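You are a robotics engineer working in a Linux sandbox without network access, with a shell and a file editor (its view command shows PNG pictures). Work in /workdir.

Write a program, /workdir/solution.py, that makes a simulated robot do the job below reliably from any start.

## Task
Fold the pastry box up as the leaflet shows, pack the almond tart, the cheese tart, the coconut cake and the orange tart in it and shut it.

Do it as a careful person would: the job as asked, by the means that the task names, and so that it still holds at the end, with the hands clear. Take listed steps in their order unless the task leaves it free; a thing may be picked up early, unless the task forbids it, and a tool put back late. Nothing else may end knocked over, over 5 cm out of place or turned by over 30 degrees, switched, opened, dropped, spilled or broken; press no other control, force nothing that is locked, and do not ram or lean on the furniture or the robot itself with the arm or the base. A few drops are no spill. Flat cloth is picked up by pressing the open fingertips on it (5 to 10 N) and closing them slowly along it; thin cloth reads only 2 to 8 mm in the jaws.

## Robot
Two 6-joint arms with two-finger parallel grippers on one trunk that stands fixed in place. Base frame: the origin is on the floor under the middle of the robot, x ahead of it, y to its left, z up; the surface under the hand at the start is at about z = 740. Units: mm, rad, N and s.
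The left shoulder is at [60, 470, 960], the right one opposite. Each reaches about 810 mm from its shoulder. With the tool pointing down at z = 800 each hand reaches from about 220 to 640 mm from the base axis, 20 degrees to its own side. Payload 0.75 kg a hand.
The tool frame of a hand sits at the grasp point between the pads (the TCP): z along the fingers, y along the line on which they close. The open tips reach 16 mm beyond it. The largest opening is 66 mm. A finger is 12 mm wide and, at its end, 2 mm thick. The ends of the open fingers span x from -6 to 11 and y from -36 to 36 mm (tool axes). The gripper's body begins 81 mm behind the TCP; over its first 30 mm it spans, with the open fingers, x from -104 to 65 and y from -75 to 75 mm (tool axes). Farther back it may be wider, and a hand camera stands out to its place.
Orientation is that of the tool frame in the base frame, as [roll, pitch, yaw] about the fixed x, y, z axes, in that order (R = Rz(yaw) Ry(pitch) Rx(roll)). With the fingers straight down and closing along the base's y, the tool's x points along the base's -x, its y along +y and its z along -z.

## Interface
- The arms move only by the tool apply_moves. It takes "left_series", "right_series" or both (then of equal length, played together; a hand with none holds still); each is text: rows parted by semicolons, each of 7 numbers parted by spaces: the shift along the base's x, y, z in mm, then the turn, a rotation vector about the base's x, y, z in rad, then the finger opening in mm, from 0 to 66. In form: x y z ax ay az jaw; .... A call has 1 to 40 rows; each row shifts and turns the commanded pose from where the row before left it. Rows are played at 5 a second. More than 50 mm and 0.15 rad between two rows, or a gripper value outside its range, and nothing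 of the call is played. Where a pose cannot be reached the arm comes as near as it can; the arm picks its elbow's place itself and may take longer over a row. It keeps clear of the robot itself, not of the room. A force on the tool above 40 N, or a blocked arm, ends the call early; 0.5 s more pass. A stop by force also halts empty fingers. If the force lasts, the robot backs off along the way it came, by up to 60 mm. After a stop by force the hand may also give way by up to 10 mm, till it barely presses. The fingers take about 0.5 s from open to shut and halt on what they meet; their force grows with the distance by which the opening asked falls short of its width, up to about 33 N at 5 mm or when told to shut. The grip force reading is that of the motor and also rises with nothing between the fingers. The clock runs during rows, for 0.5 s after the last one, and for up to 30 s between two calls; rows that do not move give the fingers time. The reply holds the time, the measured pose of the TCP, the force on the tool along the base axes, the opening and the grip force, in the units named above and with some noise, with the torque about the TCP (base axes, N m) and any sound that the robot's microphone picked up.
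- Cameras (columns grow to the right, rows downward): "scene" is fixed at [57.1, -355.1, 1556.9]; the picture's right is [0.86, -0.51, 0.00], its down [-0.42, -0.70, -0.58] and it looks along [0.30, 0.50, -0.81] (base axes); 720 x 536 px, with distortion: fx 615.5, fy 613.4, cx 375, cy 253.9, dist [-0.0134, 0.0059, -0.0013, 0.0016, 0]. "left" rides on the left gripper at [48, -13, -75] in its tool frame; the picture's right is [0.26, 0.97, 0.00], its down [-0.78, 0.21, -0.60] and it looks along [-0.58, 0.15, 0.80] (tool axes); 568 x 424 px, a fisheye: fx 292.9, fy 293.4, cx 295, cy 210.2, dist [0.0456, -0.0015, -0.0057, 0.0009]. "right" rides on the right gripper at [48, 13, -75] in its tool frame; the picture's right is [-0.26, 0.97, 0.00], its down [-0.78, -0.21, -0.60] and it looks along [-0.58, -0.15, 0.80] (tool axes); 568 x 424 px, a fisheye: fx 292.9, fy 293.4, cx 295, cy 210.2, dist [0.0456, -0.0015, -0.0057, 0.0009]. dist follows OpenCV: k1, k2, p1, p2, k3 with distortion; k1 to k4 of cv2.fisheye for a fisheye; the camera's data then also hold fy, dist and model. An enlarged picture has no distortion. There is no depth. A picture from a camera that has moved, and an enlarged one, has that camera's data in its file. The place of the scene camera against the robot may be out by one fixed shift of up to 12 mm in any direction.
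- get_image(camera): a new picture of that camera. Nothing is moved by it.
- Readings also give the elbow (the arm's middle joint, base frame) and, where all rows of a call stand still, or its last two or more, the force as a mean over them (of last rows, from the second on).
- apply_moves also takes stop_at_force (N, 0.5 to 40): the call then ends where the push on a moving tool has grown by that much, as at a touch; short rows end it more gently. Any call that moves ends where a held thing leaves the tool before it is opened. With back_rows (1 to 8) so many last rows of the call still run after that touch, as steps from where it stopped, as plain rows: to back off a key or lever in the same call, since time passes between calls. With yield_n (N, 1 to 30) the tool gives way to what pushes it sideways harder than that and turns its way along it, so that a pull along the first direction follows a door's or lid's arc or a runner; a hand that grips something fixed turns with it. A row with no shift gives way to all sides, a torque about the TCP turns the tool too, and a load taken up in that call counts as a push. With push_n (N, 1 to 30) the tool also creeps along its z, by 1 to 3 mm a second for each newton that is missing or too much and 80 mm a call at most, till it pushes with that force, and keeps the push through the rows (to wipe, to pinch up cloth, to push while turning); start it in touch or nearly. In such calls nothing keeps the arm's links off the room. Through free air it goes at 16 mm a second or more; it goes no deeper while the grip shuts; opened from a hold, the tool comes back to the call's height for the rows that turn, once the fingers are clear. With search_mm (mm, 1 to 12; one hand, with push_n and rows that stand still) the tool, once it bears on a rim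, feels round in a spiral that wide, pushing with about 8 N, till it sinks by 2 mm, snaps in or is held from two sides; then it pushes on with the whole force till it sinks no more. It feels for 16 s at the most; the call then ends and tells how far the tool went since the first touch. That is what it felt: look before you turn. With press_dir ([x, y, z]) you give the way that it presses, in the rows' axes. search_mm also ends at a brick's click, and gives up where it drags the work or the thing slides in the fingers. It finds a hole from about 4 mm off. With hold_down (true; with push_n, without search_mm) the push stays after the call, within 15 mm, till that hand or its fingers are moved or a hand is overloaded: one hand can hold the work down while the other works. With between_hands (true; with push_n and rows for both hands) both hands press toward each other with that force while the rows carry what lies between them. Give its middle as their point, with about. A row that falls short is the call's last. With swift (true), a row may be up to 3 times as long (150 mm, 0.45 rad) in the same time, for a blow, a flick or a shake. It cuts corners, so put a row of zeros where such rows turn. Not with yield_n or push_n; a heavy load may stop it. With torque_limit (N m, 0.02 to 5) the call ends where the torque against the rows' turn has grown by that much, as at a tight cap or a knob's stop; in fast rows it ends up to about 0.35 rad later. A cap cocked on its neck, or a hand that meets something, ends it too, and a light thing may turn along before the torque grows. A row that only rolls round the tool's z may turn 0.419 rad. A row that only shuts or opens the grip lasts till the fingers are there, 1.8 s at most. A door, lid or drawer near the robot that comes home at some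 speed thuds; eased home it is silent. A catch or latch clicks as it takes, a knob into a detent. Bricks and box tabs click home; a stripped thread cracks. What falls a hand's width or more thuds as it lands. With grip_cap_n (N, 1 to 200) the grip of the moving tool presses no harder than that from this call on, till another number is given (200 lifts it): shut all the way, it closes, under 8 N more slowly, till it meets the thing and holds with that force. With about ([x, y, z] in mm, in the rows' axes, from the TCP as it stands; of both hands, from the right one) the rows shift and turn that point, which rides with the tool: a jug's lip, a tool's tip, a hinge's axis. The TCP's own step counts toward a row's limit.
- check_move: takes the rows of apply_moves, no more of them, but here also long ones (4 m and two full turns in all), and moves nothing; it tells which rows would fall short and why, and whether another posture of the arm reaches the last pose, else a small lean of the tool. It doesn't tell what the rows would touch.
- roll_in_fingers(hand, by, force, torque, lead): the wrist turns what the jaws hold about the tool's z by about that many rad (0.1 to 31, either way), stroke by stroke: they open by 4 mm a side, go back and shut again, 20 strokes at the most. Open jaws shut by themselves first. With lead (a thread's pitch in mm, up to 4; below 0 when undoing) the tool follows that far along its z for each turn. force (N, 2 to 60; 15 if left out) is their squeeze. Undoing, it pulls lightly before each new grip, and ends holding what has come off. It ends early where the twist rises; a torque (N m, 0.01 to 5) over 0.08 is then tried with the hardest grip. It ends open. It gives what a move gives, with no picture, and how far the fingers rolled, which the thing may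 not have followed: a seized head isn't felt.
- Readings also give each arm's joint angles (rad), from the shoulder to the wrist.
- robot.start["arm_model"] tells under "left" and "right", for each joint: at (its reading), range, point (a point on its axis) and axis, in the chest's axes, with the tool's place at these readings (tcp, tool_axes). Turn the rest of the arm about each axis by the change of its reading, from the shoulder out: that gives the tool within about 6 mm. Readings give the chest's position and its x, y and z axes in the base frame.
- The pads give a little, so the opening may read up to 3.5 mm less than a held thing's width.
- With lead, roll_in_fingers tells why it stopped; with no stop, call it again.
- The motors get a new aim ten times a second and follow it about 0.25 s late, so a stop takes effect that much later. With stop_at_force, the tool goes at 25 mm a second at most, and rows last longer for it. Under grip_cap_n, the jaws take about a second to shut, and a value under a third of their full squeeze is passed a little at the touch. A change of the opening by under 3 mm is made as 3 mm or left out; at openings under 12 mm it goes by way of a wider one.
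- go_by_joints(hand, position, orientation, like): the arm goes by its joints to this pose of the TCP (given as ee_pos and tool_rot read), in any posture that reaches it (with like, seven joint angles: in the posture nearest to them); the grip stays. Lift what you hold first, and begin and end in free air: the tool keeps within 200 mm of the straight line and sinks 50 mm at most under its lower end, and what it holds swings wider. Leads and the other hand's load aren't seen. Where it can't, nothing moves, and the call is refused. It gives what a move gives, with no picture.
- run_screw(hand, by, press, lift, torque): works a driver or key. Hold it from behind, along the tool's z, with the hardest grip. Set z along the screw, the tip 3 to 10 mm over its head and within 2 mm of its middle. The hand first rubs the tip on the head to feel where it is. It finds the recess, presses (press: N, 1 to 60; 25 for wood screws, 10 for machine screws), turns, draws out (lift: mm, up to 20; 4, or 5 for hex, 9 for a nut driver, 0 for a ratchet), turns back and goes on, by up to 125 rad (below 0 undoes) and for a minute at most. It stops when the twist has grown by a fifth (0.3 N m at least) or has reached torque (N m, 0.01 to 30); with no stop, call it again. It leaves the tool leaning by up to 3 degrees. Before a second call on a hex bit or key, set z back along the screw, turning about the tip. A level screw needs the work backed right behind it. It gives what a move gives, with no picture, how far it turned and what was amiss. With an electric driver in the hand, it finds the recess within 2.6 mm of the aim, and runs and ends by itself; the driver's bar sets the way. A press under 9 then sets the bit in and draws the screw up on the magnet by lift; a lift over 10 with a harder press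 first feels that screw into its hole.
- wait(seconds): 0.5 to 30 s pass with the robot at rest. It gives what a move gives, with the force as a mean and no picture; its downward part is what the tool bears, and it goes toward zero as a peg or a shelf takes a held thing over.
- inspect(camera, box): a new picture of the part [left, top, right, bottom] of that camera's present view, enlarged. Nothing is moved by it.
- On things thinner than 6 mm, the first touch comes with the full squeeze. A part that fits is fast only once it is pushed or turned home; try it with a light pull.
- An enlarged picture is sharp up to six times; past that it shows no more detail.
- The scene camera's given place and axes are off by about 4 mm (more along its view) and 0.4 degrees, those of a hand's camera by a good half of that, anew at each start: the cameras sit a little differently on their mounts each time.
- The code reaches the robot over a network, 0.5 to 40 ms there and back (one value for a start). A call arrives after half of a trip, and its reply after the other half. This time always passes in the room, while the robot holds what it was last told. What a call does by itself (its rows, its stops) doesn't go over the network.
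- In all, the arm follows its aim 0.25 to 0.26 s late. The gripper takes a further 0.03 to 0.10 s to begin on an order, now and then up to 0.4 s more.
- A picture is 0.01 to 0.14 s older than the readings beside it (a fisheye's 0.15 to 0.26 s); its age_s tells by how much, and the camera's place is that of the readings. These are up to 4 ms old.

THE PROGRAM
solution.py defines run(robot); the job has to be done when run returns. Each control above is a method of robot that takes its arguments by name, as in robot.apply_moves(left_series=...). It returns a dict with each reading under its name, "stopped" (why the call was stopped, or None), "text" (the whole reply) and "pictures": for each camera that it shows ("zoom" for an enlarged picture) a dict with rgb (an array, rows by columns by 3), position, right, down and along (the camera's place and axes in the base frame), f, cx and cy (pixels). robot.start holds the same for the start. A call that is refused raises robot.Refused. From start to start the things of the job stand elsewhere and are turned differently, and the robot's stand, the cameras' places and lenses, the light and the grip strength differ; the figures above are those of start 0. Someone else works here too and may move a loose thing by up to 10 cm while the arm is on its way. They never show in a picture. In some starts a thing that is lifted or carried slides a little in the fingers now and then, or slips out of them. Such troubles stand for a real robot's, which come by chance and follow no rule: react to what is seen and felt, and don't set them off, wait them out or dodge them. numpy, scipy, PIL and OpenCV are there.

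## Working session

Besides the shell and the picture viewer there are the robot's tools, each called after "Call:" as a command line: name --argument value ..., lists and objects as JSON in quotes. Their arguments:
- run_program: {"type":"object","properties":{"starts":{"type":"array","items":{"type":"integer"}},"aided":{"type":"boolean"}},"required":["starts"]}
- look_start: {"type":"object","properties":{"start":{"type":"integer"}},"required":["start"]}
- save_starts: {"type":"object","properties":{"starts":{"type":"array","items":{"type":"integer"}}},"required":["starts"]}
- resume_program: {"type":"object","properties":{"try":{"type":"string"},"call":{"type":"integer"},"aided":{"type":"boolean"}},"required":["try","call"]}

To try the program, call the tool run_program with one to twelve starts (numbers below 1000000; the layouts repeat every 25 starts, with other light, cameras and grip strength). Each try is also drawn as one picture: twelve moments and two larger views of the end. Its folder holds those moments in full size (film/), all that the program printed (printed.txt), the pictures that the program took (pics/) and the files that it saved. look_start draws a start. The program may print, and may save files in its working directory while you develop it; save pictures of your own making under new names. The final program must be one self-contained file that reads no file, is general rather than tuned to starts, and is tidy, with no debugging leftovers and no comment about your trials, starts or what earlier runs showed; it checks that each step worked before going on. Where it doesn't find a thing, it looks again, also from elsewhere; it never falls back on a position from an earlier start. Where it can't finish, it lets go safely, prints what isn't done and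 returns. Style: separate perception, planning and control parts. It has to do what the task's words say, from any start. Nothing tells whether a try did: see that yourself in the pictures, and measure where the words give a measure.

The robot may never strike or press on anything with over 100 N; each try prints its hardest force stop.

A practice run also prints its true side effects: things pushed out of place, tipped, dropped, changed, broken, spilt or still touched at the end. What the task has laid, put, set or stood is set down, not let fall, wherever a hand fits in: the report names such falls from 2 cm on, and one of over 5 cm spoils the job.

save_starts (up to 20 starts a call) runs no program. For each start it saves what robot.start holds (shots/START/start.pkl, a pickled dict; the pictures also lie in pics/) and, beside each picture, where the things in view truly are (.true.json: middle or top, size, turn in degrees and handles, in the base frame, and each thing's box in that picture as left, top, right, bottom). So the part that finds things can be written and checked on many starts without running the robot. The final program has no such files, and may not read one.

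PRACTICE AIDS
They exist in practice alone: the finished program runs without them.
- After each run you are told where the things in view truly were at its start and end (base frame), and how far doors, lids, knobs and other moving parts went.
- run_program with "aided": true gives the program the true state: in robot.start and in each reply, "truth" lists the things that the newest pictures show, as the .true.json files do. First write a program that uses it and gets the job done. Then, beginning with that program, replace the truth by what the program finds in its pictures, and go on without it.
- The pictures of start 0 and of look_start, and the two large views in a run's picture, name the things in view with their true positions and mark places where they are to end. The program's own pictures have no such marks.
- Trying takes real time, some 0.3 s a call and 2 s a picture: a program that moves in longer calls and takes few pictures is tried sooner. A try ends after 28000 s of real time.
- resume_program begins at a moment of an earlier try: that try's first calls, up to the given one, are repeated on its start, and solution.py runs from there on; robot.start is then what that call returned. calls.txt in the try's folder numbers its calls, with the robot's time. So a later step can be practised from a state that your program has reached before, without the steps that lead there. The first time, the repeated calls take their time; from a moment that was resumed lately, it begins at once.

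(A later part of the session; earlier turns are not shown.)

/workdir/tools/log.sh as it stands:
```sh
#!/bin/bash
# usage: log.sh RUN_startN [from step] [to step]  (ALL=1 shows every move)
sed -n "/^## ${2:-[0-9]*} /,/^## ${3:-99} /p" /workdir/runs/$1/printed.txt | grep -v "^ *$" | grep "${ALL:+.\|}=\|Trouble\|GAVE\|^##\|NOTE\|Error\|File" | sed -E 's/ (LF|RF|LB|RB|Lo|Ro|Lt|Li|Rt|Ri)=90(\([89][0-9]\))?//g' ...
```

```bash
cd /workdir && cat src/f2_folding.py
```

```text
# ---------------------------------------------------------------------------
# The job: folding. Each step starts from the box as it was last seen, and so may be tried again.
# ---------------------------------------------------------------------------

CREASE_TIME = 11


class Folder(Worker):

    def prise_ear(self, wall):
        """Raise a flat ear by the friction of a fingertip on its edge; it stays a little raised."""
        ear = f"left {wall} ear"
        if self.box.angles[ear] + self.box.angles[wall] > 14:
            return
        above, near, down, *arc, away = prising(self.box, wall)
        toward_holder = unit((self.right.tip - down)[:3, 3] * (1, 1, 0))
        force = 7.5 * unit(toward_holder - self.box.frame[:3, 1])
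        with self.bending({ear: 27}):
            self.travel("left", above, then=[near])
            self.rig.move("left", [down], 40)
            self.rig.move("left", [self.left.bearing(arc[0], force - 3 * EZ)], 40)
            self.rig.move("left", [self.left.bearing(tip, force) for tip in arc[1:]], 200)
            self.rig.move("left", [away])
        self.look(["left"])
        self.expect(ear, 14)

    def take_ear(self, grip):
        """Pass the lower finger under a raised ear from the side, and shut the fingers on it."""
        beside = beside_ear(self.box, grip)
        self.travel("left", drawn_back(beside, 45), 56, then=[beside])
        self.rig.settle("left", within=2.5)
        self.rig.move("left", [grip], 80)
        self.rig.move("left", [25, 15, 8, 3], 100)
        self.pinch()

    def slide_blank(self, place):
        """Slide the flat blank by its back ear."""
        with self.held_down():
            self.prise_ear("back")
            _, grip, _, there = carrying(self.box, place)
            with self.bending({"left back ear": 28}):
                self.take_ear(grip)
        self.rig.move("left", [there], 90)
        self.box = self.box.at(*place)
        self.rig.move("left", [15, 35, 56, beside_ear(self.box, there), drawn_back(beside_ear(self.box, there), 45)])

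    def slide_box(self, place):
        with self.bending({f"left {wall} ear": self.box.angles[f"left {wall} ear"] for wall in END}):
            self.take("left", handle(self.box), 38)
            for stretch in sliding(self.box, place):
                way = [self.box.at(*each) for each in stretch]
                self.box = way[1]
                self.rig.move("left", [shifted(handle(box), EZ) for box in way], 90)
                self.box = way[2]
            self.let_go("left")
        self.park("left")

    def stand_at(self, place, slack=1):
        """Bring the box to a place, unless it is there."""
        self.place = place
        if place and not self.box.near(place, slack):
            (self.slide_box if self.box.angles["back"] > 25 else self.slide_blank)(place)
            self.look()
            if not self.box.near(place):
                raise Failed("the box has not come along")

    def raise_wall(self, wall, place):
        """Take a wall by its left ear, fold it up, and leave the box at a place."""
        start = self.box.angles[wall]
        with self.held_down():
            self.prise_ear(wall)
            with self.bending({wall: start, f"left {wall} ear": 3}):
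                self.take_ear(wall_grip(self.box, wall, start))
        self.rig.move("left", [wall_grip(self.box, wall, angle) for angle in np.linspace(start, 134, 7)[1:]])
        self.box = self.box.folded({wall: 73})
        self.rig.wait(5)
        self.rig.move("left", [wall_grip(self.box, wall, angle) for angle in (115, 90)] + [wall_grip(self.box, wall, 78, 3)])
        self.box = self.box.at(*place)
        self.rig.move("left", [wall_grip(self.box, wall, 78, 3)], 100)
        self.let_go("left")
        self.look()
        self.expect(wall, 50)
        self.place = place

    def square_wall(self, wall):
        """Press a raised wall so far over that it springs back to square."""
        def push(*angles):
            return [wall_push(self.box, wall, angle) for angle in angles]

        first, *way = push(*np.linspace(self.box.angles[wall] - 20, 142, 7))
        aside = self.box.frame[:3, :3] @ (vec(25, 200, 15) if wall == "back" else vec(0, 0, 35))
        with self.held_down(), self.bending({wall: 90, **{f"{side} {wall} ear": -14 for side in SIGN}}):
            self.travel("left", shifted(first, aside), 0, then=[first])
            self.rig.move("left", way, 90)
            for angle in range(150, 167, 3):
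                self.rig.move("left", push(angle), 40)
                self.rig.wait(1)
                if self.left.tip[2, 3] < push(153.7)[0][2, 3] or np.linalg.norm(self.left.force) > 27:
                    break
            self.rig.wait(CREASE_TIME - 2)
            self.rig.move("left", push(135, 120, 105), 80)
            self.rig.move("left", push(90, 72), 25)
            self.rig.move("left", [first, shifted(first, aside)], 200)
        self.look()
        self.expect(wall, 83)

    def fold_back_ear(self, side):
        way = [ear_push(self.box, side, angle) for angle in np.linspace(self.box.angles[f"{side} back ear"] - 22, 146, 9)]
        self.travel("left", drawn_back(way[0], 70), 0, then=way[:1])
        for part in (way[1:4], way[4:6], way[6:8], way[8:]):
            self.rig.move("left", part, 100)
            self.rig.correct("left", SIDEWAYS_JOINTS)
        self.rig.wait(CREASE_TIME)
        clear = ear_push(self.box, side, 65)
        self.rig.move("left", [ear_push(self.box, side, 120), ear_push(self.box, side, 92), clear, drawn_back(clear, 80)])

    def fold_front_ear(self, side):
        way = [ear_grip(self.box, side, angle) for angle in np.linspace(self.box.angles[f"{side} front ear"], 152, 9)]
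        self.take("left", way[0], 30)
        self.rig.move("left", way[1:])
        self.rig.wait(CREASE_TIME)
        self.rig.move("left", [ear_grip(self.box, side, angle) for angle in (130, 110, 91)])
        self.let_go("left", 22)

    def fold_ears(self, side):
        ears = {f"{side} back ear": self.fold_back_ear, f"{side} front ear": self.fold_front_ear}
        with self.held_down(by_front=side == "right"):
            for ear, fold in ears.items():
                if self.box.angles[ear] < 78:
                    with self.bending({ear: 88}):
                        fold(side)
        self.look()
        for ear in ears:
            self.expect(ear, 74)

    def balance_lid(self):
        """Set the lid a little forward, so that its weight no longer pulls the back wall over."""
        lean = 88 - self.box.angles["back"] - self.box.angles["lid"]
        if lean > 4.5:
            start = lid_push(self.box, -2 * lean - 12)
            aside = 100 * self.box.frame[:3, 1]
            way = [lid_push(self.box, angle) for angle in (0, 10, min(2 + 2.3 * lean, 24), 8, -8)]
            with self.bending({"back": 87, "lid": 2}):
                self.travel("left", shifted(start, aside), 0, then=[start])
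                self.rig.move("left", [*way, shifted(way[-1], aside)], 100)

    def fork_side(self, side):
        """Pass the lower finger under a flat side's free edge, which rises as the box is tipped back."""
        self.travel("left", under_side(self.box, side, -22, 30), then=[under_side(self.box, side, -16, 6)])
        self.rig.move("right", [self.right.joints_for(front_grip(self.box)), front_grip(self.box, 8.5)], 80)
        self.rig.move("left", [under_side(self.box, side, 4, 5), under_side(self.box, side, 16, 9)], 50)
        self.press_down(front_grip(self.box))
        self.follow_holder()

    def curl_side(self, side):
        """Take a side by its free edge and break its three creases in.

        Of the two that lie close together, a push makes the first give and a pull the second.
        Only if they then share the fold do the tabs both clear the floor and reach their slots.
        """
        def grip(*angles):
            return side_grip(self.box, side, *angles)

        self.fork_side(side)
        self.rig.move("left", [grip(30, 22)], 60)
        self.rig.move("left", [50, 35, 20, 10, 3])
        self.pinch()
        outward = side_frame(self.box, side)[:3, 1]
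        for outer, curl, pull in ((31, 24, -7), (33, 48, -7), (34, 76, -6), (20, 88, 4), (12, 108, 5), (32, 80, 0), (56, 58, 0)):
            self.rig.move("left", [self.left.bearing(grip(outer, curl), pull * unit(outward + np.tan(rad(outer)) * EZ))])
            self.follow_holder()
        rest = grip(24, 56)
        self.rig.move("left", [rest, 30, drawn_back(rest, 50)])

    def roll_side(self, side):
        """Roll a side up, over its ears and down until its tabs meet the floor."""
        self.follow_holder()
        start = vec(self.box.angles[f"{side} outer"], self.box.curl(side))
        first, jaw = rolling(self.box, side, *start - (2, 6), 14)
        self.travel("left", shifted(first, -35 * self.box.panel_frames()[f"{side} inner"][:3, 2]), jaw, then=[first])
        for part in (((34, 60), (47, 66), (60, 72)), ((74, 80), (85, 90)), ((88, 104), (88, 120)), ((88, 140), (89, 160))):
            self.rig.move("left", [rolling(self.box, side, *np.maximum(angles, start)) for angles in part], 60)
            self.rig.correct("left", SIDEWAYS_JOINTS)
            self.follow_holder()

    def pinch_side(self, side):
        """Pinch a rolled side, and ease the grip while drawing it down, so that its tabs go into the floor."""
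        clicks, height = self.rig.clicks, self.left.tip[2, 3] - TABLE
        for lift in (2, 6, 10):
            self.rig.move("left", [(over_wall(self.box, side, height + lift), 0), 0, 0], 30)
            if self.left.opening < 12:
                break
        for drop, grip in ((1, 5), (4, 3), (7, 3)):
            self.rig.move("left", [over_wall(self.box, side, height - drop), 0], 20, grip)
            if self.rig.clicks > clicks:
                break
        self.rig.move("left", [20, 40, over_wall(self.box, side, RIM + 25)])

    def press_side(self, side):
        """Press a side's inner wall home."""
        self.follow_holder()
        ridge = on_ridge(self.box, side)
        self.travel("left", shifted(ridge, 28 * EZ), then=[shifted(ridge, 8 * EZ)])
        self.rig.move("left", [ridge, self.left.bearing(ridge, -15 * EZ)], 30)
        self.rig.move("left", [self.left.joints_for(ridge), shifted(ridge, 40 * EZ)])

    def fold_side(self, side):
        clicks = self.rig.clicks
        with self.held_down(by_front=True):
            if side == "left":
                self.balance_lid()
            if self.box.curl(side) < 38:
                with self.bending(side_angles(side, 24, 56)):
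                    self.curl_side(side)
            with self.bending(side_angles(side, 89, 176)):
                self.roll_side(side)
                self.pinch_side(side)
            if self.rig.clicks == clicks:
                self.look(["left"])
                self.expect(f"{side} outer", 84)
            self.press_side(side)
            if self.rig.clicks == clicks:
                raise Failed(f"the tabs of the {side} side have not clicked")
            self.box = self.box.folded({**side_angles(side, 90, 180), **{f"{side} {wall} ear": 90 for wall in END}})
        self.look()

    def fold_wing(self, hand):
        """Fold the wing that is nearer to a hand, while the other hand has the lid."""
        side = OTHER[hand]
        start = self.box.angles[f"{side} wing"]
        if start < 15:
            self.take(hand, wing_grip(self.box, side, start))
            self.rig.move(hand, [wing_grip(self.box, side, angle) for angle in (26, 52, 22)])
            self.let_go(hand)
            start, self.box = 22, self.box.folded({f"{side} wing": 22})
        first, jaw = wing_push(self.box, side, start - 42)
        self.travel(hand, drawn_back(first, 65), jaw, then=[first])
        for part in (np.linspace(start, 110, 4), (132, 153)):
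            self.rig.move(hand, [wing_push(self.box, side, angle) for angle in part], 80)
            self.rig.settle(hand, within=2)
        self.rig.wait(CREASE_TIME)
        self.rig.move(hand, [wing_push(self.box, side, angle) for angle in (125, 95, 60)])
        self.rig.move(hand, [drawn_back(self.rig.arms[hand].aim, 70)])

    def fold_wings(self):
        for hand, side in OTHER.items():
            if self.box.angles[f"{side} wing"] < 85:
                self.take(side, tuck_grip(self.box, hand))
                with self.bending({f"{side} wing": 90, "lid": 2}):
                    self.fold_wing(hand)
                self.let_go(side)
        self.park("right")
        self.look()
        for side in SIGN:
            self.expect(f"{side} wing", 85)

    def fold_tuck(self):
        """Fold the tuck only part way, since its spring is to keep the lid shut, and leave the lid leaning back."""
        way = [tuck_grip(self.box.folded({"lid": lid, "tuck": tuck}), "right")
               for lid, tuck in ((-12, 25), (-26, 60), (-41, 100), (-31, 80), (-21, 58))]
        with self.held_down(by_front=True), self.bending({"lid": -17, "tuck": 56}):
            self.take("left", tuck_grip(self.box, "right"))
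            self.rig.move("left", way[:3], 100)
            self.rig.wait(CREASE_TIME)
            self.rig.move("left", way[3:], 100)
            self.let_go("left")
        self.look()
        self.expect("tuck", 42)
        self.expect("lid", -30, -7)
```

```bash
cd /workdir && cat src/b_box.py src/c2_find_box.py src/d3_plan_packing.py
```

```text
# ---------------------------------------------------------------------------
# The box: rigid panels joined by creases. Its frame lies on the table under the
# middle of the floor, with x toward the lid and y to the left.
# ---------------------------------------------------------------------------

TABLE, CARD, RIM = 740.0, 2.8, 64.0
WALL_X, LID_X, TUCK_X, FRONT_EDGE, TUCK_EDGE = 66.4, 127.6, 256.6, -127.2, 310.5
EAR_Y, OUTER_Y, TOP_Y, INNER_Y, WING_Y = 90.0, 93.2, 154.3, 161.0, 82.0
EAR_EDGE, SIDE_EDGE, WING_EDGE, TAB_X = 152.3, 219.8, 134.0, 35.0
SIGN, END = {"left": 1, "right": -1}, {"back": 1, "front": -1}


class Panel:
    """A panel's outline in the flat blank, and the crease that joins it to its parent."""

    def __init__(self, parent, pivot, axis, outline):
        self.parent, self.axis = parent, axis
        self.pivot = vec(*pivot, CARD / 2)
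        flat = np.array(outline, float)
        x, y = flat.T
        self.outline = flat if np.sum(x * np.roll(y, -1) - y * np.roll(x, -1)) > 0 else flat[::-1]
        self.sides = ConvexHull(flat).equations

    def outside(self, points):
        """About how far points of the flat blank lie outside this panel; below zero within it."""
        return (points[..., :2] @ self.sides[:, :2].T + self.sides[:, 2]).max(-1)


def make_panels():
    def both(half):
        return half + [(x, -y) for x, y in half[::-1] if y]

    panels = {
        "floor": Panel(None, (0, 0), EZ, both([(WALL_X, OUTER_Y), (-WALL_X, OUTER_Y)])),
        "front": Panel("floor", (-WALL_X, 0), EY, both(
            [(-WALL_X, EAR_Y), (FRONT_EDGE, EAR_Y), (FRONT_EDGE, 10.5), (-120, 7.5), (-116.7, 0)])),
        "back": Panel("floor", (WALL_X, 0), -EY, both([(LID_X, EAR_Y), (WALL_X, EAR_Y)])),
        "lid": Panel("back", (LID_X, 0), -EY, both([(TUCK_X, WING_Y), (LID_X, WING_Y)])),
        "tuck": Panel("lid", (TUCK_X, 0), -EY, both(
            [(TUCK_EDGE, 58), (308, 67.5), (301, 75), (291, 77.6), (TUCK_X, 77.6)])),
    }
    ear = np.array([(70, EAR_Y), (125.7, EAR_Y), (123.4, 127.4), (110, EAR_EDGE), (73.7, EAR_EDGE), (70, 149)])
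    wing = np.array([(130.5, WING_Y), (250, WING_Y), (232.5, WING_EDGE), (186, WING_EDGE),
                     (157, 115), (143, 104), (134.5, 92.5)])
    for side, s in SIGN.items():
        for wall, end in END.items():
            panels[f"{side} {wall} ear"] = Panel(wall, (0, s * EAR_Y), s * EX, ear * (end, s))
        panels[f"{side} wing"] = Panel("lid", (0, s * WING_Y), s * EX, wing * (1, s))
        parent = "floor"
        for part, y0, x0, y1, x1 in (("outer", OUTER_Y, 68.2, TOP_Y, 68.2), ("top", TOP_Y, 64, INNER_Y, 64),
                                     ("inner", INNER_Y, 64, SIDE_EDGE, 61.2)):
            outline = [(-x0, s * y0), (x0, s * y0), (x1, s * y1), (-x1, s * y1)]
            panels[f"{side} {part}"] = Panel(parent, (0, s * y0), s * EX, outline)
            parent = f"{side} {part}"
    return panels


PANELS = make_panels()
NAMES = list(PANELS)


class Box:
    """Where the box stands and how far each crease is folded, in degrees."""

    def __init__(self, x, y, heading, angles=None):
        self.x, self.y, self.heading = self.place = x, y, heading
        self.angles = {**dict.fromkeys(PANELS, 0.0), **(angles or {})}
        self.frame = pose((x, y, TABLE), turn(EZ * rad(heading)))
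        self.frames = None

    def at(self, x, y, heading):
        return Box(x, y, heading, self.angles)

    def folded(self, angles):
        return Box(self.x, self.y, self.heading, {**self.angles, **angles})

    def near(self, place, slack=1):
        return np.all(apart(self.frame, Box(*place).frame) < slack * vec(24, rad(11)))

    def holds(self, point):
        return PANELS["floor"].outside(carry(inverse(self.frame), point)) < 0

    def fast(self, name):
        """Whether a crease is held square by a finished side."""
        side, *part = name.split()
        return side in SIGN and part != ["wing"] and self.angles[f"{side} top"] == 90

    def curl(self, side):
        """How far a side's inner wall is curled over from its outer one."""
        return self.angles[f"{side} top"] + self.angles[f"{side} inner"]

    def panel_frames(self):
        """For each panel, the frame that takes its points in the flat blank to where they are."""
        if self.frames is None:
            self.frames = {}
            for name, panel in PANELS.items():
                parent = self.frames.get(panel.parent, self.frame)
                self.frames[name] = parent @ hinge(panel.pivot, panel.axis, self.angles[name])
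        return self.frames

    def stacked_frames(self):
        return np.array(list(self.panel_frames().values()))
# ---------------------------------------------------------------------------
# Perception: the box, and the calibration that its flat blank gives
# ---------------------------------------------------------------------------

# Where each kind of crease can come to rest, in degrees.
CREASE_RANGE = {"front": (0, 99), "back": (0, 99), "ear": (-33, 111), "outer": (0, 90), "top": (0, 84), "inner": (0, 105),
                "lid": (-36, 93), "tuck": (0, 111), "wing": (-6, 111)}


def likely_places(views, box, shift, swing, count=4, step=7.0):
    """The places within a shift (mm) and a swing (degrees) of the box's where the pictures most look like it."""
    shifts = np.arange(-shift, shift + 1, step)
    grid = np.stack(np.meshgrid(shifts, shifts, [0], indexing="ij"), -1)
    swings = np.arange(-swing, swing + 1, 2.5)
    scores = np.zeros((len(swings), len(shifts), len(shifts)))
    middle = box.frame[:3, 3]
    for view in views:
        points, tangents = edges_in_sight(view, box).placed(box)
        some = slice(None, None, 1 + len(points) // 110)
        for score, angle in zip(scores, swings):
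            motion = hinge(middle, EZ, angle)
            score += view.support(carry(motion, points[some]) + grid, tangents[some] @ motion[:3, :3].T,
                                  0.6 * step * view.scale(middle))[0].mean(2)
    peaks = np.argwhere(scores == ndimage.maximum_filter(scores, 5))
    peaks = peaks[np.argsort(-scores[tuple(peaks.T)])[:count]]
    return [box.at(box.x + shifts[i], box.y + shifts[j], box.heading + swings[k]) for k, i, j in peaks]


def stands_still(view, box):
    """Whether a view shows the box about where it was, rather than elsewhere."""
    return likely_places([view], box, 105, 0, 1, 5.0)[0].near(box.place, 0.6)


def fit_view(view, box, shift, swing):
    """Place a view by the flat blank alone. Tells whether it shows the blank."""
    given, middle = view.frame, pose(box.frame[:3, 3])
    spread, best = vec(30, 30, 20, 0.07, 0.07, 0.1), (0, given)
    for place in likely_places([view], box, shift, swing, step=10.0):
        start, values = box.frame @ inverse(place.frame) @ given, np.zeros(6)

        def misses(values):
            view.frame = middle @ nudge(values) @ inverse(middle) @ start
            return match.misses(box)

        view.frame = start
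        for reach in (16, 12, 8, 5, 3, 2.5):
            match = Match(view, box, reach)
            values = solve(misses, values, 0, spread, reach / 4, rounds=3)
            hits = np.sum(np.abs(misses(values)) < 1)
        if hits > max(best[0], 110, 0.5 * len(match.expected)):
            best = hits, view.frame
        if hits > max(200, 0.65 * len(match.expected)):
            break
    hits, view.frame = best
    return hits > 0


def fit_mount(views):
    """How far a hand's camera sits from its given place, by the outline of the open fingertips in its pictures."""
    points, tangents = [], []
    for s in (-1, 1):
        for depth in np.arange(2, 24, 1.5):
            points += [(6.5 + 0.22 * depth, s * (35.1 + 0.39 * depth), -0.4 - depth),
                       (-3.1 - 0.21 * depth, s * 33, -0.4 - depth), (0.26 * depth - 1.6, s * 33, -0.4)]
            tangents += [(-0.22 * s, -0.39, s), (-0.21 * s, 0, -s), (-s, 0, 0)]
    points, tangents = np.array(points), np.array(tangents)
    light = np.percentile([view.rgb.mean(2) for view in views], 70, axis=0).astype(np.float32)
    given = np.mean([inverse(forward(view.camera, view.joints)) @ view.read for view in views], 0)
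    view, shift = copy.copy(views[0]), np.zeros(3)

    def pixels(shift, points=points):
        view.frame = given @ pose(shift)
        return view.project(points)

    for reach in (22, 16, 10, 6, 4, 3):
        across = unit(pixels(shift, points + 0.1 * tangents) - pixels(shift))[:, ::-1] * (1, -1)
        line = pixels(shift)[:, None] + across[:, None] * np.arange(-reach, reach, 0.1)[:, None]
        profile = cv2.remap(light, np.float32(line), None, cv2.INTER_LINEAR)
        found = line[np.arange(len(line)), ndimage.gaussian_filter1d(profile, 6, axis=1, order=1).argmin(1)]
        shift = solve(lambda shift: ((pixels(shift) - found) * across).sum(1), shift, 0, np.full(3, 3.0), reach / 3)
    return shift


class Calibration:
    """How the joints differ from their motors' readings, and the hands' cameras from their given places."""

    SPREAD = np.concatenate([rad([1.2, 1.2, 1.2, 3, 1.5, 3])] * 2 + [vec(0.4, 0.4, 0.4, *rad([0.25] * 3))] * 2)

    def __init__(self, values):
        rows = np.reshape(values, (4, 6))
        self.offsets, self.mounts = dict(zip(HANDS, rows)), dict(zip(HANDS, rows[2:]))

    def place(self, view):
        true = forward(view.camera, view.joints + self.offsets[view.camera])
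        view.frame = true @ inverse(forward(view.camera, view.joints)) @ view.read @ nudge(self.mounts[view.camera])
        return view


def calibrate(views, box):
    """The calibration and the blank's place that agree with views placed by the blank, and how well each agrees."""
    seen = [inverse(view.frame) @ box.frame for view in views]
    corners = vec((0, 150, 0), (0, -150, 0), (200, 0, 0), (-100, 0, 0))
    mounts = [(*fit_mount([view for view in views if view.camera == hand]), 0, 0, 0) for hand in HANDS]

    def apply(values):
        calibration = Calibration(values[4:])
        for view in views:
            calibration.place(view)
        return box.at(*values[:3])

    def corner_misses(values):
        goal = carry(apply(values).frame, corners)
        return np.ravel([carry(view.frame @ local, corners) - goal for view, local in zip(views, seen)])

    def edge_misses(values):
        blank, bloom = apply(values), values[3]
        return np.concatenate([match.misses(blank) for match in matches]) + bloom

    values = prior = np.concatenate([(box.x, box.y, box.heading), np.zeros(13), *mounts])
    spread = np.concatenate([(50, 50, 20, 0.3), Calibration.SPREAD])
    for tolerance in (20, 8, 3):
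        values = solve(corner_misses, values, prior, spread * tolerance, tolerance)
    for reach in (5, 3, 2.5):
        matches = [Match(view, apply(values), reach) for view in views]
        values = solve(edge_misses, values, prior, spread / 2, 1.0, rounds=3)
    blank = apply(values)
    return Calibration(values[4:]), blank, np.array([agreement([match], blank) for match in matches])


def agreement(matches, box):
    """The share of the box's edges in sight that the pictures bear out."""
    hits = sum(np.sum(np.abs(match.misses(box)) < 1.5) for match in matches)
    return hits / max(sum(len(match.expected) for match in matches), 100)


def likeness(view, box):
    """How much a view looks like the box. Edges that fall together in the picture count only once."""
    points, tangents = edges_in_sight(view, box).placed(box)
    support, shown = view.support(points, tangents, 2)
    pixels = view.project(points)
    pairs = KDTree(pixels).query_pairs(9, output_type="ndarray")
    nearness = np.exp(-np.sum((pixels[pairs[:, 0]] - pixels[pairs[:, 1]]) ** 2, 1) / 30)
    return np.sum((support - 0.15 * shown) / (1 + np.bincount(pairs.ravel(), nearness.repeat(2), len(pixels))))


def likely_angles(views, box, creases):
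    """The box with these creases at the angles where the pictures most look like it."""
    def score(trial):
        surprise = sum(min(abs(trial.angles[name] - box.angles[name]), 30) for name in creases)
        return sum(likeness(view, trial) for view in views) - 0.05 * surprise

    def swept(order):
        best = box
        for name in order:
            low, high = CREASE_RANGE[name.split()[-1]]
            best = max((best.folded({name: angle}) for angle in np.arange(low, high + 1, 3.0)), key=score)
        return best

    return max(map(swept, {tuple(creases), tuple(creases[::-1])}), key=score)


def refine(views, box, reaches, creases=()):
    """The box with its place, its raised walls and these creases fitted to the edges nearby, and how well it agrees."""
    bent = [name for name in NAMES if name in creases or name in END and box.angles[name]]
    values = prior = vec(box.x, box.y, box.heading, *(box.angles[name] for name in bent))
    spread = vec(20, 20, 10, *[4] * len(bent))

    def built(values):
        return box.at(*values[:3]).folded(dict(zip(bent, values[3:])))

    def misses(values):
        trial = built(values)
        return np.concatenate([match.misses(trial) for match in matches])

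    for reach in reaches:
        matches = [Match(view, built(values), reach) for view in views]
        values = solve(misses, values, prior, spread, reach / 3, rounds=2)
    return built(values), agreement(matches, built(values))


def follow_box(views, box, creases):
    """The box as the views show it now, with these creases sought anew, and how well it agrees."""
    creases = [name for name in NAMES if name in creases and not box.fast(name)]

    def fitted(trial):
        trial = likely_angles(views, refine(views, trial, (9, 6, 4))[0], creases)
        return refine(views, trial, (6, 4, 3, 3), creases)

    fits = [fitted(likely_places(views, box, 20, 7.5, 1, 5.0)[0])]
    if fits[0][1] < 0.6:
        fits += [fitted(place) for place in likely_places(views, box, 126, 35, 3)]
    return max(fits, key=lambda fit: sum(likeness(view, fit[0]) for view in views))
# ---------------------------------------------------------------------------
# Planning: packing the box and shutting it
# ---------------------------------------------------------------------------

# Where the pastries go on the box's floor, back row first, and how the hand then leans to clear the walls and the lid.
Spot = namedtuple("Spot", "x y swing tilt")
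SPOTS = [Spot(32, -31, -13, 32), Spot(32, 31, 10, 32), Spot(-24, -31, -6, 12), Spot(-24, 31, 6, 12)]
RELEASE_JAW = 59


def packing_place(box, tray, pastries):
    """The place beside the tray where the box faces the right shoulder with most room and reach to spare."""
    origin = box.at(0, 0, 0)
    tips = [("right", placing(origin, spot)) for spot in SPOTS] + [("left", handle(origin))]
    wrists = np.array([carry(tip @ inverse(TCP_TO_TIP), -WRIST_TO_TCP * EZ) for _, tip in tips])
    shoulders = [SHOULDER[hand] for hand, _ in tips]
    bulk = np.vstack([carry(tip, HAND_BODY[hand]) for hand, tip in tips] + [block((-WALL_X, 0, TABLE), (WALL_X, OUTER_Y, TABLE))])
    things = np.vstack([tray, *(top + SPOKES * PASTRY_RADIUS for top in pastries)])

    def spare(place):
        frame = pose((*place[:2], 0), turn(EZ * rad(place[2])))
        room = (np.abs(carry(inverse(frame), things))[:, :2] - (WALL_X, OUTER_Y)).max(1).min() - 4
        reach = FULL_SPAN - np.linalg.norm(carry(frame, wrists) - shoulders, axis=1).max()
        return min(room, reach, stand_gaps(carry(frame, bulk)).min())

    return max(((x, y, bearing_from("right", vec(x, y, 0)) + swing - 360) for x, y, swing
                in itertools.product(range(290, 360, 4), range(50, 200, 3), range(0, 26, 5))), key=spare)


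def spot_for(top, others, free):
    """The free spot for a pastry: those that stand farthest are taken with most lean, and so go to the back."""
    farther = sum(np.linalg.norm(other - SHOULDER["right"]) > np.linalg.norm(top - SHOULDER["right"]) for other in others)
    return free[farther]


def spot_top(box, spot):
    return carry(box.frame, (spot.x, spot.y, PASTRY_TOP - TABLE))


def having_pastry(top, heading, tilt):
    """The pose of the hand that has a pastry by the rim of its top."""
    return pointing(top - 2 * EZ, leaning(heading, tilt), level(heading + 90)) @ pose((-1.7, 0, 11))


def fingers_fit(box, grip, jaw, others, margin):
    """Whether the right hand's fingers go in between the box and the other pastries."""
    fingers = arm_points("right", backward("right", grip), jaw)[:2 * len(FINGER)]
    low = fingers[fingers[:, 2] < PASTRY_TOP + 2 * margin, :2]
    return gaps(fingers, box).min() > 0 and all(
        np.linalg.norm(low - other[:2], axis=1).min() > PASTRY_RADIUS + margin for other in others)


def picking(box, top, tilt, others):
    """Poses in which the right hand looks at a pastry from close by, and has it."""
    grips = (having_pastry(top, bearing_from("right", top) + swing, tilt + change)
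             for change in (0, -8, 8, -16, 16) for swing in (0, 20, -20, 40, -40, 60, -60, 90, 120, 140))
    return first_workable("right", ([drawn_back(grip, 75), grip] for grip in grips
                                    if reachable("right", grip) and fingers_fit(box, grip, JAW_MAX, others, 3)), JAW_MAX, box)


def placing(box, spot, height=0):
    """The pose of the right hand that has a pastry at a height over its spot."""
    return having_pastry(spot_top(box, spot) + height * EZ, box.heading + spot.swing, spot.tilt)


def over_box(box, spot):
    """The pose in which the right hand brings a pastry over the box, between the front wall and the tuck."""
    return placing(box, spot._replace(x=-11, tilt=max(spot.tilt, 24)), 80)


def inside_gaze(box):
    """The pose from which the right hand's camera sees the whole floor of the box."""
    return box.frame @ pointing((-35, 0, 153), leaning(0, 10), EY)


def backstop(box):
    """The pose of the open left hand whose fingertips keep the box from sliding back."""
    return box.frame @ pointing((WALL_X + 6, 0, 44), leaning(180, 55), EY)


def on_tuck(box, lid, tuck):
    return carry(box.folded({"lid": lid, "tuck": tuck}).panel_frames()["tuck"], (TUCK_X + 32, 0, 0))


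def tuck_push(box, lid, tuck):
    """The pose of the open hand whose fore fingertip, on the outside of the tuck, has the lid and the tuck at these angles."""
    tilt = np.interp(lid, (-15, 15), (50, 38))
    return by_finger(on_tuck(box, lid, tuck), box.heading, tilt, JAW_MAX, -1, finger=1), JAW_MAX


def tuck_pinch(box, lid, tuck):
    """The pose and opening of the hand whose rear fingertip is on the tuck, while the fore one comes to hold the lid down."""
    tilt = 28
    jaw = min((32 * np.sin(rad(tuck)) + 2) / np.cos(rad(lid - tilt)) + 1.2 * max(52 - lid, 0) + 0.8 * max(95 - tuck, 0), JAW_MAX)
    return by_finger(on_tuck(box, lid, tuck), box.heading, tilt, jaw, -1), jaw


def pressing_home(box, lid):
    """The pose of the open hand whose fore fingertip presses the lid down to an angle."""
    point = carry(box.folded({"lid": lid}).panel_frames()["lid"], (TUCK_X - 30, 0, 0))
    return by_finger(point, box.heading, 20, JAW_MAX, -1, finger=1)
```

```bash
cd /workdir && cat dev/harness.py; cat tools/brief.sh; cat dev/lookbench.py
```

```text
"""dev harness: loads src/*.py into one namespace, wraps robot for logging, truth and checkpoints"""
import glob,pickle,os,sys,time,copy,traceback
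for _f in sorted(glob.glob((os.environ.get('SRC') or '/workdir/src')+'/*.py')): exec(compile(open(_f).read(),_f,'exec'),globals())
np.set_printoptions(precision=1,suppress=True,linewidth=200)
SHORT={'front wall':'F','back wall':'B','lid':'lid','tuck flap':'tuck','left front ear':'LF','right front ear':'RF','left back ear':'LB','right back ear':'RB','left outer wall':'Lo','left wall top':'Lt','left inner wall':'Li','right outer wall':'Ro','right wall top':'Rt','right inner wall':'Ri','left lid wing':'Lw','right lid wing':'Rw'}
LONG={'F':'front','B':'back','lid':'lid','tuck':'tuck','LF':'left front ear','RF':'right front ear','LB':'left back ear','RB':'right back ear','Lo':'left outer','Lt':'left top','Li':'left inner','Ro':'right outer','Rt':'right top','Ri':'right inner','Lw':'left wing','Rw':'right wing'}
Arm.command_known=True; Arm.grip=200; Rig.clicks=0
DEV={'verbose':0,'job':None,'shown':{}}
class Spy:
    def __init__(s,robot,n=0):
        s.r=robot; s.start=robot.start; s.Refused=robot.Refused; s.n=n; s.T={}; s.fresh=set(); s.note(robot.start)
    def note(s,r):
        if 'truth' in r:
            s.fresh=set()
            for t in r['truth']: k=t['name'].replace('pastry box ',''); k=SHORT.get(k,k); s.T[k]=t; s.fresh.add(k)
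    def __getattr__(s,name):
        if name.startswith('__'): raise AttributeError(name)
        def f(**kw):
            r=getattr(s.r,name)(**kw); s.n+=1; s.note(r); s.last=r
            if name in('apply_moves','go_by_joints','wait'):
                extra=[l[:170] for l in r['text'].split('\n') if not l.startswith(('time','left_','right_','chest','stop','left joints','right joints')) or re.search('click|thud|sound|heard',l)]
                if r['stopped'] or extra: print('  call',s.n,'NOTE',str(r['stopped'])[:90],extra)
            return r
        return f
    def changes(s):
        b=s.T.get('pastry box')
        if not b: return ''
        now={'box':(*[int(x) for x in b['centre']],int(b['yaw']+90),int(b['tilt'])),**{k:s.T[k]['now'] for k in LONG if k in s.T},**{k[:3]:(*[int(x) for x in t['centre']],int(t.get('tilt') or 0)) for k,t in s.T.items() if k in PASTRIES}}; old=DEV['shown']
        ch={k:v for k,v in now.items() if np.abs(np.subtract(v,old.get(k,0))).max()>1.2}; old.update(ch)
        return ' '.join('%s=%s'%(k,str(v).replace(' ','')) for k,v in ch.items())
def note(job,*a): print('   ',job.rig.robot.n,*a)
def state(rig,hand,tag=''):
    a=rig.arms[hand]; B=DEV['job'].box.frame; f=lambda v: ' '.join('%.0f'%x for x in v)
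    print(' ',rig.robot.n,tag+hand[0],'[%s] e[%s] F%.0f j%.1f'%(f(carry(inverse(B),a.tip[:3,3])),f(B[:3,:3].T@(a.tip-a.aim)[:3,3]),np.linalg.norm(a.force),a.opening),rig.robot.changes())
def wrapm(cls,name,after):
    old=getattr(cls,name)
    def f(self,*a,**k):
        r=old(self,*a,**k); after(self,r,*a,**k); return r
    setattr(cls,name,f)
LAG=[]
def _moved(rig,r,hand,*a,**k):
    m=rig.arms[hand]; LAG.append((hand,sys._getframe(2).f_code.co_name,rig.robot.n,m.goal.copy(),m.joints,m.trim.copy(),m.direction.copy(),m.force.copy()))
    if DEV['verbose'] and sys._getframe(2).f_code.co_name not in('travel','held_down'): state(rig,hand)
wrapm(Rig,'move',_moved)
wrapm(Rig,'wait',lambda rig,r,s: DEV['verbose'] and s>.6 and state(rig,'left','wait '))
_follow=follow_box
def follow_box(views,box,unsure):
    t=time.time(); b,a=_follow(views,box,unsure); job=DEV['job']
    if job and '/runs/' in os.getcwd():
        s=job.rig.robot; T=s.T; tb=T.get('pastry box')
        print(' ',s.n,'LOOK %.2f'%a,vec(*b.place),vec(*tb['centre'][:2],tb['yaw']+90) if tb else '',' '.join('%s=%.0f%s'%(k,b.angles[n],'(%.0f)'%T[k]['now'] if k in T and abs(T[k]['now']-b.angles[n])>1.5 else '') for k,n in LONG.items() if abs(b.angles[n])>1.5 or k in T and abs(T[k]['now'])>2),'%.1fs'%(time.time()-t))
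        vs=[copy.copy(v) for v in views]
        for v in vs: v.maps={}; v.rgb=v.rgb.astype(np.uint8); v.shade=v.shade.astype(np.float16)
        pickle.dump((vs,box,unsure,b,dict(T)),open('look_%03d.pkl'%s.n,'wb'))
    return b,a
def loadlook(f):
    vs,*r=pickle.load(open(f,'rb'))
    for v in vs: v.shade=v.shade.astype(np.float32); v.rgb=v.rgb.astype(np.float32)
    return (vs,*r)
def snap(job,X=(0,0,40),half=150):
    p=job.scene; c=np.array([p['right'],p['down'],p['along']])@(carry(job.box.frame,X)-p['position']); u,v=p['f']*c[0]/c[2]+p['cx'],p['f']*c[1]/c[2]+p['cy']; h=half*p['f']/c[2]
    job.rig.robot.inspect(camera='scene',box=[int(x) for x in (max(0,u-h*4/3),max(0,v-h),min(719,u+h*4/3),min(535,v+h))])
def checkpoint(job,name):
    r=job.rig.robot; job.rig.robot=None; pickle.dump((job,r.n,r.T),open('ck_%s.pkl'%name,'wb')); job.rig.robot=r; pickle.dump(LAG,open('lag.pkl','wb')); print('== ck',name,'call',r.n,'t',job.rig.time)
def restore(robot,run,name):
    job,n,T=pickle.load(open(glob.glob('/workdir/runs/%s*/ck_%s.pkl'%(run,name))[0],'rb')); s=Spy(robot,n); s.T={**T,**s.T}
    job.rig.robot=s; DEV['job']=job; job.__dict__.setdefault('place',None); return job
def guarded(f):
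    def run(robot):
        try: f(robot)
        except Exception: print(''.join(l for l in traceback.format_exc().splitlines(True) if '^^' not in l and 'harness.py' not in l and 'r=old' not in l)[-700:])
        print(' '*3000)
    return run
def drive(robot,run=None,first=0,last=99,verbose=1):
    """run steps first..last-1, from checkpoint `first` of a run"""
    if run: job=restore(robot,run,first)
    else: job=DEV['job']=Job(Spy(robot)); job.scene={k:v for k,v in robot.start['pictures']['scene'].items() if k!='rgb'}
    for i,(name,step) in list(enumerate(job.steps()))[first:last]:
        DEV['verbose']=verbose and i>=verbose; print('##',i,name)
        if not job.attempt(name,step): print('GAVE UP'); break
        checkpoint(job,i+1)
    DEV['verbose']=1
    return job
sys.path.insert(0,'/workdir/tools')
def overlay(view,box,k=1):
    v=cv2.resize(view.rgb[:,:,::-1].astype(np.uint8),None,fx=k,fy=k).copy()
    for a in view.project(edges_in_sight(view,box).placed(box)[0]):
        if np.abs(a).max()<3000: cv2.circle(v,tuple(np.rint((a+.5)*k-.5).astype(int).tolist()),1,(255,0,0) if view.blind[view.cells(a)] else (0,0,255),-1)
    return v
def loadview(png,job=None):
    """a View from a saved picture, placed by a job's calibration"""
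    import json
    d=json.load(open(png[:-4]+'.json')); d['rgb']=cv2.imread(png)[:,:,::-1]; hand=png[:-4].split('_')[-1]
    v=View(d,hand)
    if job:
        s=SIGN[hand]; cam=pose((48,-13*s,-75),np.column_stack([unit((.26*s,.97,0)),unit((-.78,.21*s,-.6)),unit((-.58,.15*s,.8))]))
        u,_,w=np.linalg.svd(cam[:3,:3]); cam[:3,:3]=u@w
        v.joints=backward(hand,v.read@inverse(cam)@TCP_TO_TIP); job.calibration.place(v)
    return v
def loadjob(d,n): return pickle.load(open('%s/ck_%s.pkl'%(d,n),'rb'))[0]
#!/bin/bash
# usage: brief.sh RUNNUMBER [taillines]
for R in /workdir/runs/$1*; do echo "=== $(basename $R) $(grep '^##' $R/printed.txt | tail -1)"; grep -E 'NOTE|Trouble|GAVE' $R/printed.txt | grep -v 'held thing left.*\[\]\|click, click' | cut -c1-150; grep -v '^ *$' $R/printed.txt | tail -${2:-4} | cut -c1-200; done
"""re-run follow_box on saved looks: lookbench.py GLOB [threshold]"""
from harness import *
import harness as H
from multiprocessing import Pool
def one(f):
    vs,box,unsure,b0,T=loadlook(f)
    tr={n:T[k]['now'] for k,n in LONG.items() if k in T}
    box=Box(box.x,box.y,box.heading,box.angles)
    box=box.folded({n:(v if abs(v)>2 else 0) for n,v in tr.items() if n not in unsure and n not in END and not box.fast(n)})
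    if 'lid' in unsure and 'back' in unsure: del unsure['lid']; box=box.folded({'lid':0})
    t=time.time(); b,a=H._follow(vs,box,unsure)
    e={n:b.angles[n]-v for n,v in tr.items() if (n in unsure or n in END)}
    return f,a,e,time.time()-t,np.subtract(b.place,(b0.x,b0.y,b0.heading)),tr
if __name__=='__main__':
    fs=sorted(sum([glob.glob('/workdir/runs/%s*/look_*.pkl'%g) for g in sys.argv[1].split(',')],[])); th=float(sys.argv[2]) if len(sys.argv)>2 else 5
    R=Pool(2).map(one,fs); E={}
    for f,a,e,t,d,tr in R:
        bad={n:'%.0f(%.0f)'%(v+tr[n],tr[n]) for n,v in e.items() if abs(v)>th}
        for n,v in e.items():
            if abs(tr[n])>2: E.setdefault(n.split()[-1],[]).append(v)
        if bad or a<.6: print(f[14:-4],'%.2f'%a,bad,d)
    print(len(R),'t %.1f'%np.mean([r[3] for r in R]),{n:'%.1f/%.1f'%(np.median(v),np.percentile(np.abs(v),90)) for n,v in E.items()})
```

```bash
cd /workdir; ALL=1 W=170 tools/log.sh 071_start15 19 20 | tail -60; ls runs/071_start15/
```

```text
## 19 shutting the box
  571 l [72 -2 43] e[-0 -2 -1] F9 j65.9 
  573 r [64 -0 187] e[1 -0 1] F25 j65.9 
  574 r [-78 -0 102] e[-0 -0 2] F7 j65.9 B=91.3 lid=48.7 tuck=94.1 Lw=87.9 coc=(325,90,754,0)
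  575 wait l [71 -3 43] e[-1 -3 -1] F5 j65.9 
  576 r [-26 -0 181] e[-2 -0 -2] F16 j65.9 lid=27.4 tuck=57.5 Lw=83.3
  577 r [-62 1 230] e[-1 1 0] F18 j65.9 
  583 LOOK 0.76 [ 297.5  114.7 -266.9] [292. 116.  94.] F=89 B=93(91) lid=25(27) tuck=56 Lw=83 Rw=93 1.7s
  585 r [-1 2 199] e[1 2 3] F19 j65.9 
  586 r [-40 -2 120] e[1 -2 7] F8 j36.7 lid=53.0 tuck=95.9 Lw=88.0 che=(259,149,754,0) ora=(262,90,754,0)
  587 r [-40 -2 120] e[1 -2 7] F8 j36.7 
  588 r [-42 -2 112] e[-1 -2 -2] F9 j37.2 lid=57.3 alm=(325,153,754,0)
  589 r [-43 -2 111] e[-2 -2 -2] F16 j37.5 
  590 r [-43 -2 111] e[-2 -2 -2] F3 j37.4 tuck=94.7
  591 r [-41 -4 96] e[-3 -4 -1] F15 j35.0 box=(294,118,741,94,0) lid=65.0 tuck=106.9 coc=(327,91,754,0)
  592 r [-41 -4 96] e[-3 -4 -1] F15 j35.0 
  593 r [-39 -4 97] e[-1 -4 0] F14 j34.6 tuck=109.1
  594 r [-39 -3 97] e[-1 -3 0] F17 j34.6 
  595 r [-39 -3 97] e[-1 -3 0] F10 j34.6 
  596 r [-40 0 76] e[0 0 2] F8 j42.6 lid=74.4 tuck=107.5
  597 r [-39 -0 76] e[1 -0 2] F8 j42.7 
  598 r [-41 1 72] e[-1 1 -2] F13 j42.8 lid=76.9 tuck=105.1
  599 r [-41 1 72] e[-1 1 -2] F14 j42.7 box=(292,118,741,94,0) alm=(323,153,754,0) coc=(325,91,754,0) ora=(260,91,754,0)
  600 r [-41 1 72] e[-1 1 -2] F17 j42.6 
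  601 r [-59 8 49] e[8 8 6] F8 j65.9 F=89.2 lid=90.9 tuck=88.7 che=(257,149,754,0)
  602 r [-59 9 48] e[8 9 5] F9 j65.9 
  603 r [-59 8 48] e[7 8 5] F11 j65.9 
  604 r [-59 9 48] e[8 9 5] F15 j65.9 
  605 r [-59 9 48] e[8 9 5] F15 j65.9 
  606 wait l [71 -5 42] e[-1 -4 -2] F2 j65.9 
  607 r [-78 -11 105] e[-11 -11 -8] F8 j65.9 box=(298,112,741,95,0) alm=(329,148,754,0) che=(263,144,754,0) coc=(331,86,754,0) ora=(266,85,754,0)
  608 l [123 -2 79] e[1 -1 -0] F11 j65.9 
  615 LOOK 0.71 [ 305.1  110.5 -266.4] [298. 112.  95.] F=88(89) B=93 lid=84(91) tuck=63(89) Lw=83(89) Rw=93 1.8s
Trouble in shutting the box: the crease of the lid stands at 84 degrees.
  623 LOOK 0.64 [ 306.9  109.4 -264.3] [298. 112.  95.] F=89 B=94(91) lid=84(91) tuck=63(89) Lw=83(89) Rw=93 0.4s
  625 l [72 -3 44] e[0 -3 0] F8 j65.9 
  627 r [-65 -1 49] e[2 -1 6] F9 j65.9 
  628 r [-65 -2 49] e[2 -2 6] F10 j65.9 
  629 r [-65 -1 48] e[2 -1 5] F15 j65.9 
  630 r [-65 -2 48] e[2 -2 5] F16 j65.9 
  631 r [-65 -2 48] e[2 -2 5] F18 j65.9 
  632 wait l [72 -5 43] e[-0 -5 -1] F5 j65.9 
  633 r [-71 1 103] e[-4 1 -9] F7 j65.9 box=(297,109,741,95,0) alm=(328,145,754,0) che=(263,141,754,0) coc=(330,82,754,0) ora=(265,82,754,0)
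  634 l [124 -1 78] e[0 -1 -1] F12 j65.9 
  641 LOOK 0.79 [ 304.2  106.8 -266.3] [297. 109.  95.] F=89 B=91 lid=93(91) tuck=68(88) Lw=83(89) Rw=93 1.7s
== ck 20 call 642 t 1180.6
calls.txt
ck_16.pkl
ck_17.pkl
ck_18.pkl
ck_19.pkl
ck_20.pkl
film
film.png
lag.pkl
look_583.pkl
look_615.pkl
look_623.pkl
look_641.pkl
pics
printed.txt
solution.py
```

```bash
cd /workdir && cat src/d1_plan.py
```

```text
# ---------------------------------------------------------------------------
# Planning: where the hands go to look, and ways that keep them clear of things
# ---------------------------------------------------------------------------

PARKED = {"left": rad([-10, -22, 105, 0, 85, 0]), "right": rad([15, -10, 90, 0, 90, 0])}
EYE = {"left": vec(45.5, -13, -91), "right": vec(45.5, 13, -91)}

# Swing and tilt of the fingers, their spin (degrees), and the camera's distance.
CALIBRATION_GAZES = {
    "left": [(-75, 50, 30, 450), (-60, 45, 90, 400), (-60, 40, 60, 360), (-105, 30, -15, 390),
             (-30, 15, -45, 360), (30, 25, -90, 350), (90, 35, -90, 350), (150, 5, 60, 320)],
    "right": [(-15, 40, 90, 400), (-30, 30, 60, 450), (45, 45, -30, 450), (45, 50, -45, 420),
              (30, 50, -60, 450), (30, 40, -60, 440)],
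}
FOLDING_GAZES = [(-70, 40, 20, 370), (-20, 12, -20, 370), (-110, 28, -10, 390), (-50, 45, 60, 420)]
PACKING_GAZES = [(-15, 30, -15, 330), (35, 30, 35, 330), (10, 20, 0, 400), (60, 25, 60, 400)]
# Where in the box's frame the cameras go when it faces away from the robot.
FAR_EYES = [("left", (-130, -170, 290)), ("right", (-130, 190, 270)), ("right", (-40, 260, 270)), ("left", (-30, -250, 290))]
TRAY_TARGETS = [(420, -180), (330, -120), (520, -120), (340, -290), (520, -290), (420, 20)]


def bearing_from(hand, point):
    """The heading of the arm's plane when it reaches for a point."""
    return deg(np.arctan2(*(point - SHOULDER[hand])[1::-1]))


def gaze(hand, target, swing, tilt, spin, distance):
    """The hand pose from which its camera sees a target between the fingertips."""
    heading = bearing_from(hand, target)
    return (pointing(target, leaning(heading + swing, tilt), level(heading + 90 + spin))
            @ pose(unit(EYE[hand]) * distance - EYE[hand]))


def reachable(hand, tip):
    try:
        joints = backward(hand, tip)
    except Unreachable:
        return False
    return within_range(joints, JOINT_MARGIN) and min(joints[2], joints[4]) > rad(20)


def watching(hand, eye, target):
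    """The most upright pose of a hand whose camera sees a target from a place."""
    for tilt in range(0, 51, 10):
        along = leaning(bearing_from(hand, eye), tilt)
        tip = pointing(eye, along, np.cross(target - eye, along)) @ pose(-EYE[hand])
        if reachable(hand, tip):
            break
    return tip


def box_gazes(box):
    """Hands and their poses for looking into the box, whichever way it faces."""
    if abs(wrap(rad(box.heading))) < rad(52):
        gazes = [("left", gaze("left", box.frame[:3, 3] + (0, 30, 20), *spec)) for spec in FOLDING_GAZES]
    elif abs(wrap(rad(box.heading))) < rad(120):
        gazes = [("right", gaze("right", carry(box.frame, (20, 0, 50)), *spec)) for spec in PACKING_GAZES]
    else:
        gazes = [(hand, watching(hand, *carry(box.frame, [eye, (40, 0, 100)]))) for hand, eye in FAR_EYES]
    return [(hand, tip) for hand, tip in gazes if reachable(hand, tip)]


def table_gaze(target):
    """The right hand's pose for looking down on the table about a point."""
    for tilt in (-8, 4, 16, 28):
        tip = gaze("right", vec(*target[:2], TABLE), 0, tilt, 0, 430)
        if reachable("right", tip):
            break
    return tip


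def drawn_back(tip, distance):
    return tip @ pose((0, 0, -distance))


def block(low, high, step=14):
    """Points on the faces of a block."""
    sides = [np.linspace(a, b, 2 + int((b - a) / step)) for a, b in zip(low, high)]
    grid = np.stack(np.meshgrid(*sides, indexing="ij"), -1)
    shell = np.ones(grid.shape[:3], bool)
    shell[1:-1, 1:-1, 1:-1] = False
    return grid[shell]


HAND_BODY = {hand: np.vstack([block((-23, -75, -113), (18, 75, -88)), block((-107, -21, -146), (-47, 21, -97)),
                              block(EYE[hand] - 12.5, EYE[hand] + 12.5), block((-37, -35, -236), (33, 35, -113), 20)])
             for hand in HANDS}
FINGER = np.array([(1.7 + across * (4.8 + 0.2 * depth + 0.0022 * depth ** 2), out * (2.1 + 0.36 * depth), -depth)
                   for depth in range(0, 88, 8) for across in (-1, 0, 1) for out in (0, 1)])


def arm_points(hand, joints, jaw):
    """Points on the two fingers, the rest of the hand and the forearm, in this order."""
    elbow, wrist, tip = arm_frames(hand, joints)
    finger = FINGER + (0, jaw / 2, 0)
    side = unit(np.cross(wrist - elbow, EZ))
    under = unit(np.cross(side, wrist - elbow))
    forearm = [np.linspace(wrist, elbow, 16) + 28 * way for way in (side, -side, under, -under)]
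    return np.vstack([carry(tip, np.vstack([finger, finger * (1, -1, 1), HAND_BODY[hand]])), *forearm])


def stand_gaps(points):
    return np.maximum(points[:, 0] - STAND_X, points[:, 2] - STAND_TOP)


def gaps(points, box):
    """About how far points lie from each panel, the table and the robot's stand."""
    out = []
    for panel, frame in zip(PANELS.values(), box.stacked_frames()):
        local = carry(inverse(frame), points)
        out.append(np.hypot(np.maximum(panel.outside(local), 0), local[:, 2] - CARD / 2) - CARD / 2)
    return np.array(out + [points[:, 2] - TABLE, stand_gaps(points)])


def route(hand, start, goal, jaw, box, other_arm):
    """Joint angles to pass through so that the arm keeps clear of the box, the table, the stand and the other arm's points."""
    other = KDTree(other_arm)

    def room(joints):
        points = arm_points(hand, joints, jaw)
        return min(gaps(points, box).min(), other.query(points[::2], distance_upper_bound=60)[0].min() - 20)

    def free(a, b):
        count = 3 + int(np.abs((b - a) * JOINT_LEVERS).sum() / 22)
        least = min(14, room(a) - 2, room(b) - 2)
        return all(room(joints) > least for joints in np.linspace(a, b, count)[1:-1])

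    def detours(joints):
        tip = forward(hand, joints)
        for back, up in ((0, 0), (40, 50), (60, 120), (0, 200), (40, 260)):
            try:
                there = backward(hand, shifted(drawn_back(tip, back), EZ * up), joints)
            except Unreachable:
                continue
            if not up or within_range(there, 0.12) and free(joints, there):
                yield there

    if free(start, goal):
        return [goal]
    ways = [[a, b] for a in detours(start) for b in detours(goal)]
    ways += [[a, PARKED[hand], b] for a, b in ways]
    ways.sort(key=lambda way: np.abs(np.diff([start, *way, goal], axis=0) * JOINT_LEVERS).sum())
    for way in ways:
        if all(free(a, b) for a, b in zip(way, way[1:])):
            return way + [goal]
    raise Unreachable(f"no free way for the {hand} arm")
```

```bash
cd /workdir && cat tools/showlook.py; tools/py tools/showlook.py 071_start15 615
```

```text
from harness import *
f=glob.glob('/workdir/runs/%s*/look_%s.pkl'%(sys.argv[1],sys.argv[2]))[0]
vs,box,unsure,b,T=loadlook(f)
ims=[overlay(v,b) for v in vs]
if len(ims)%2: ims.append(ims[0]*0)
cv2.imwrite('/tmp/m1.png',np.vstack([np.hstack(ims[i:i+2]) for i in range(0,len(ims),2)]))
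```

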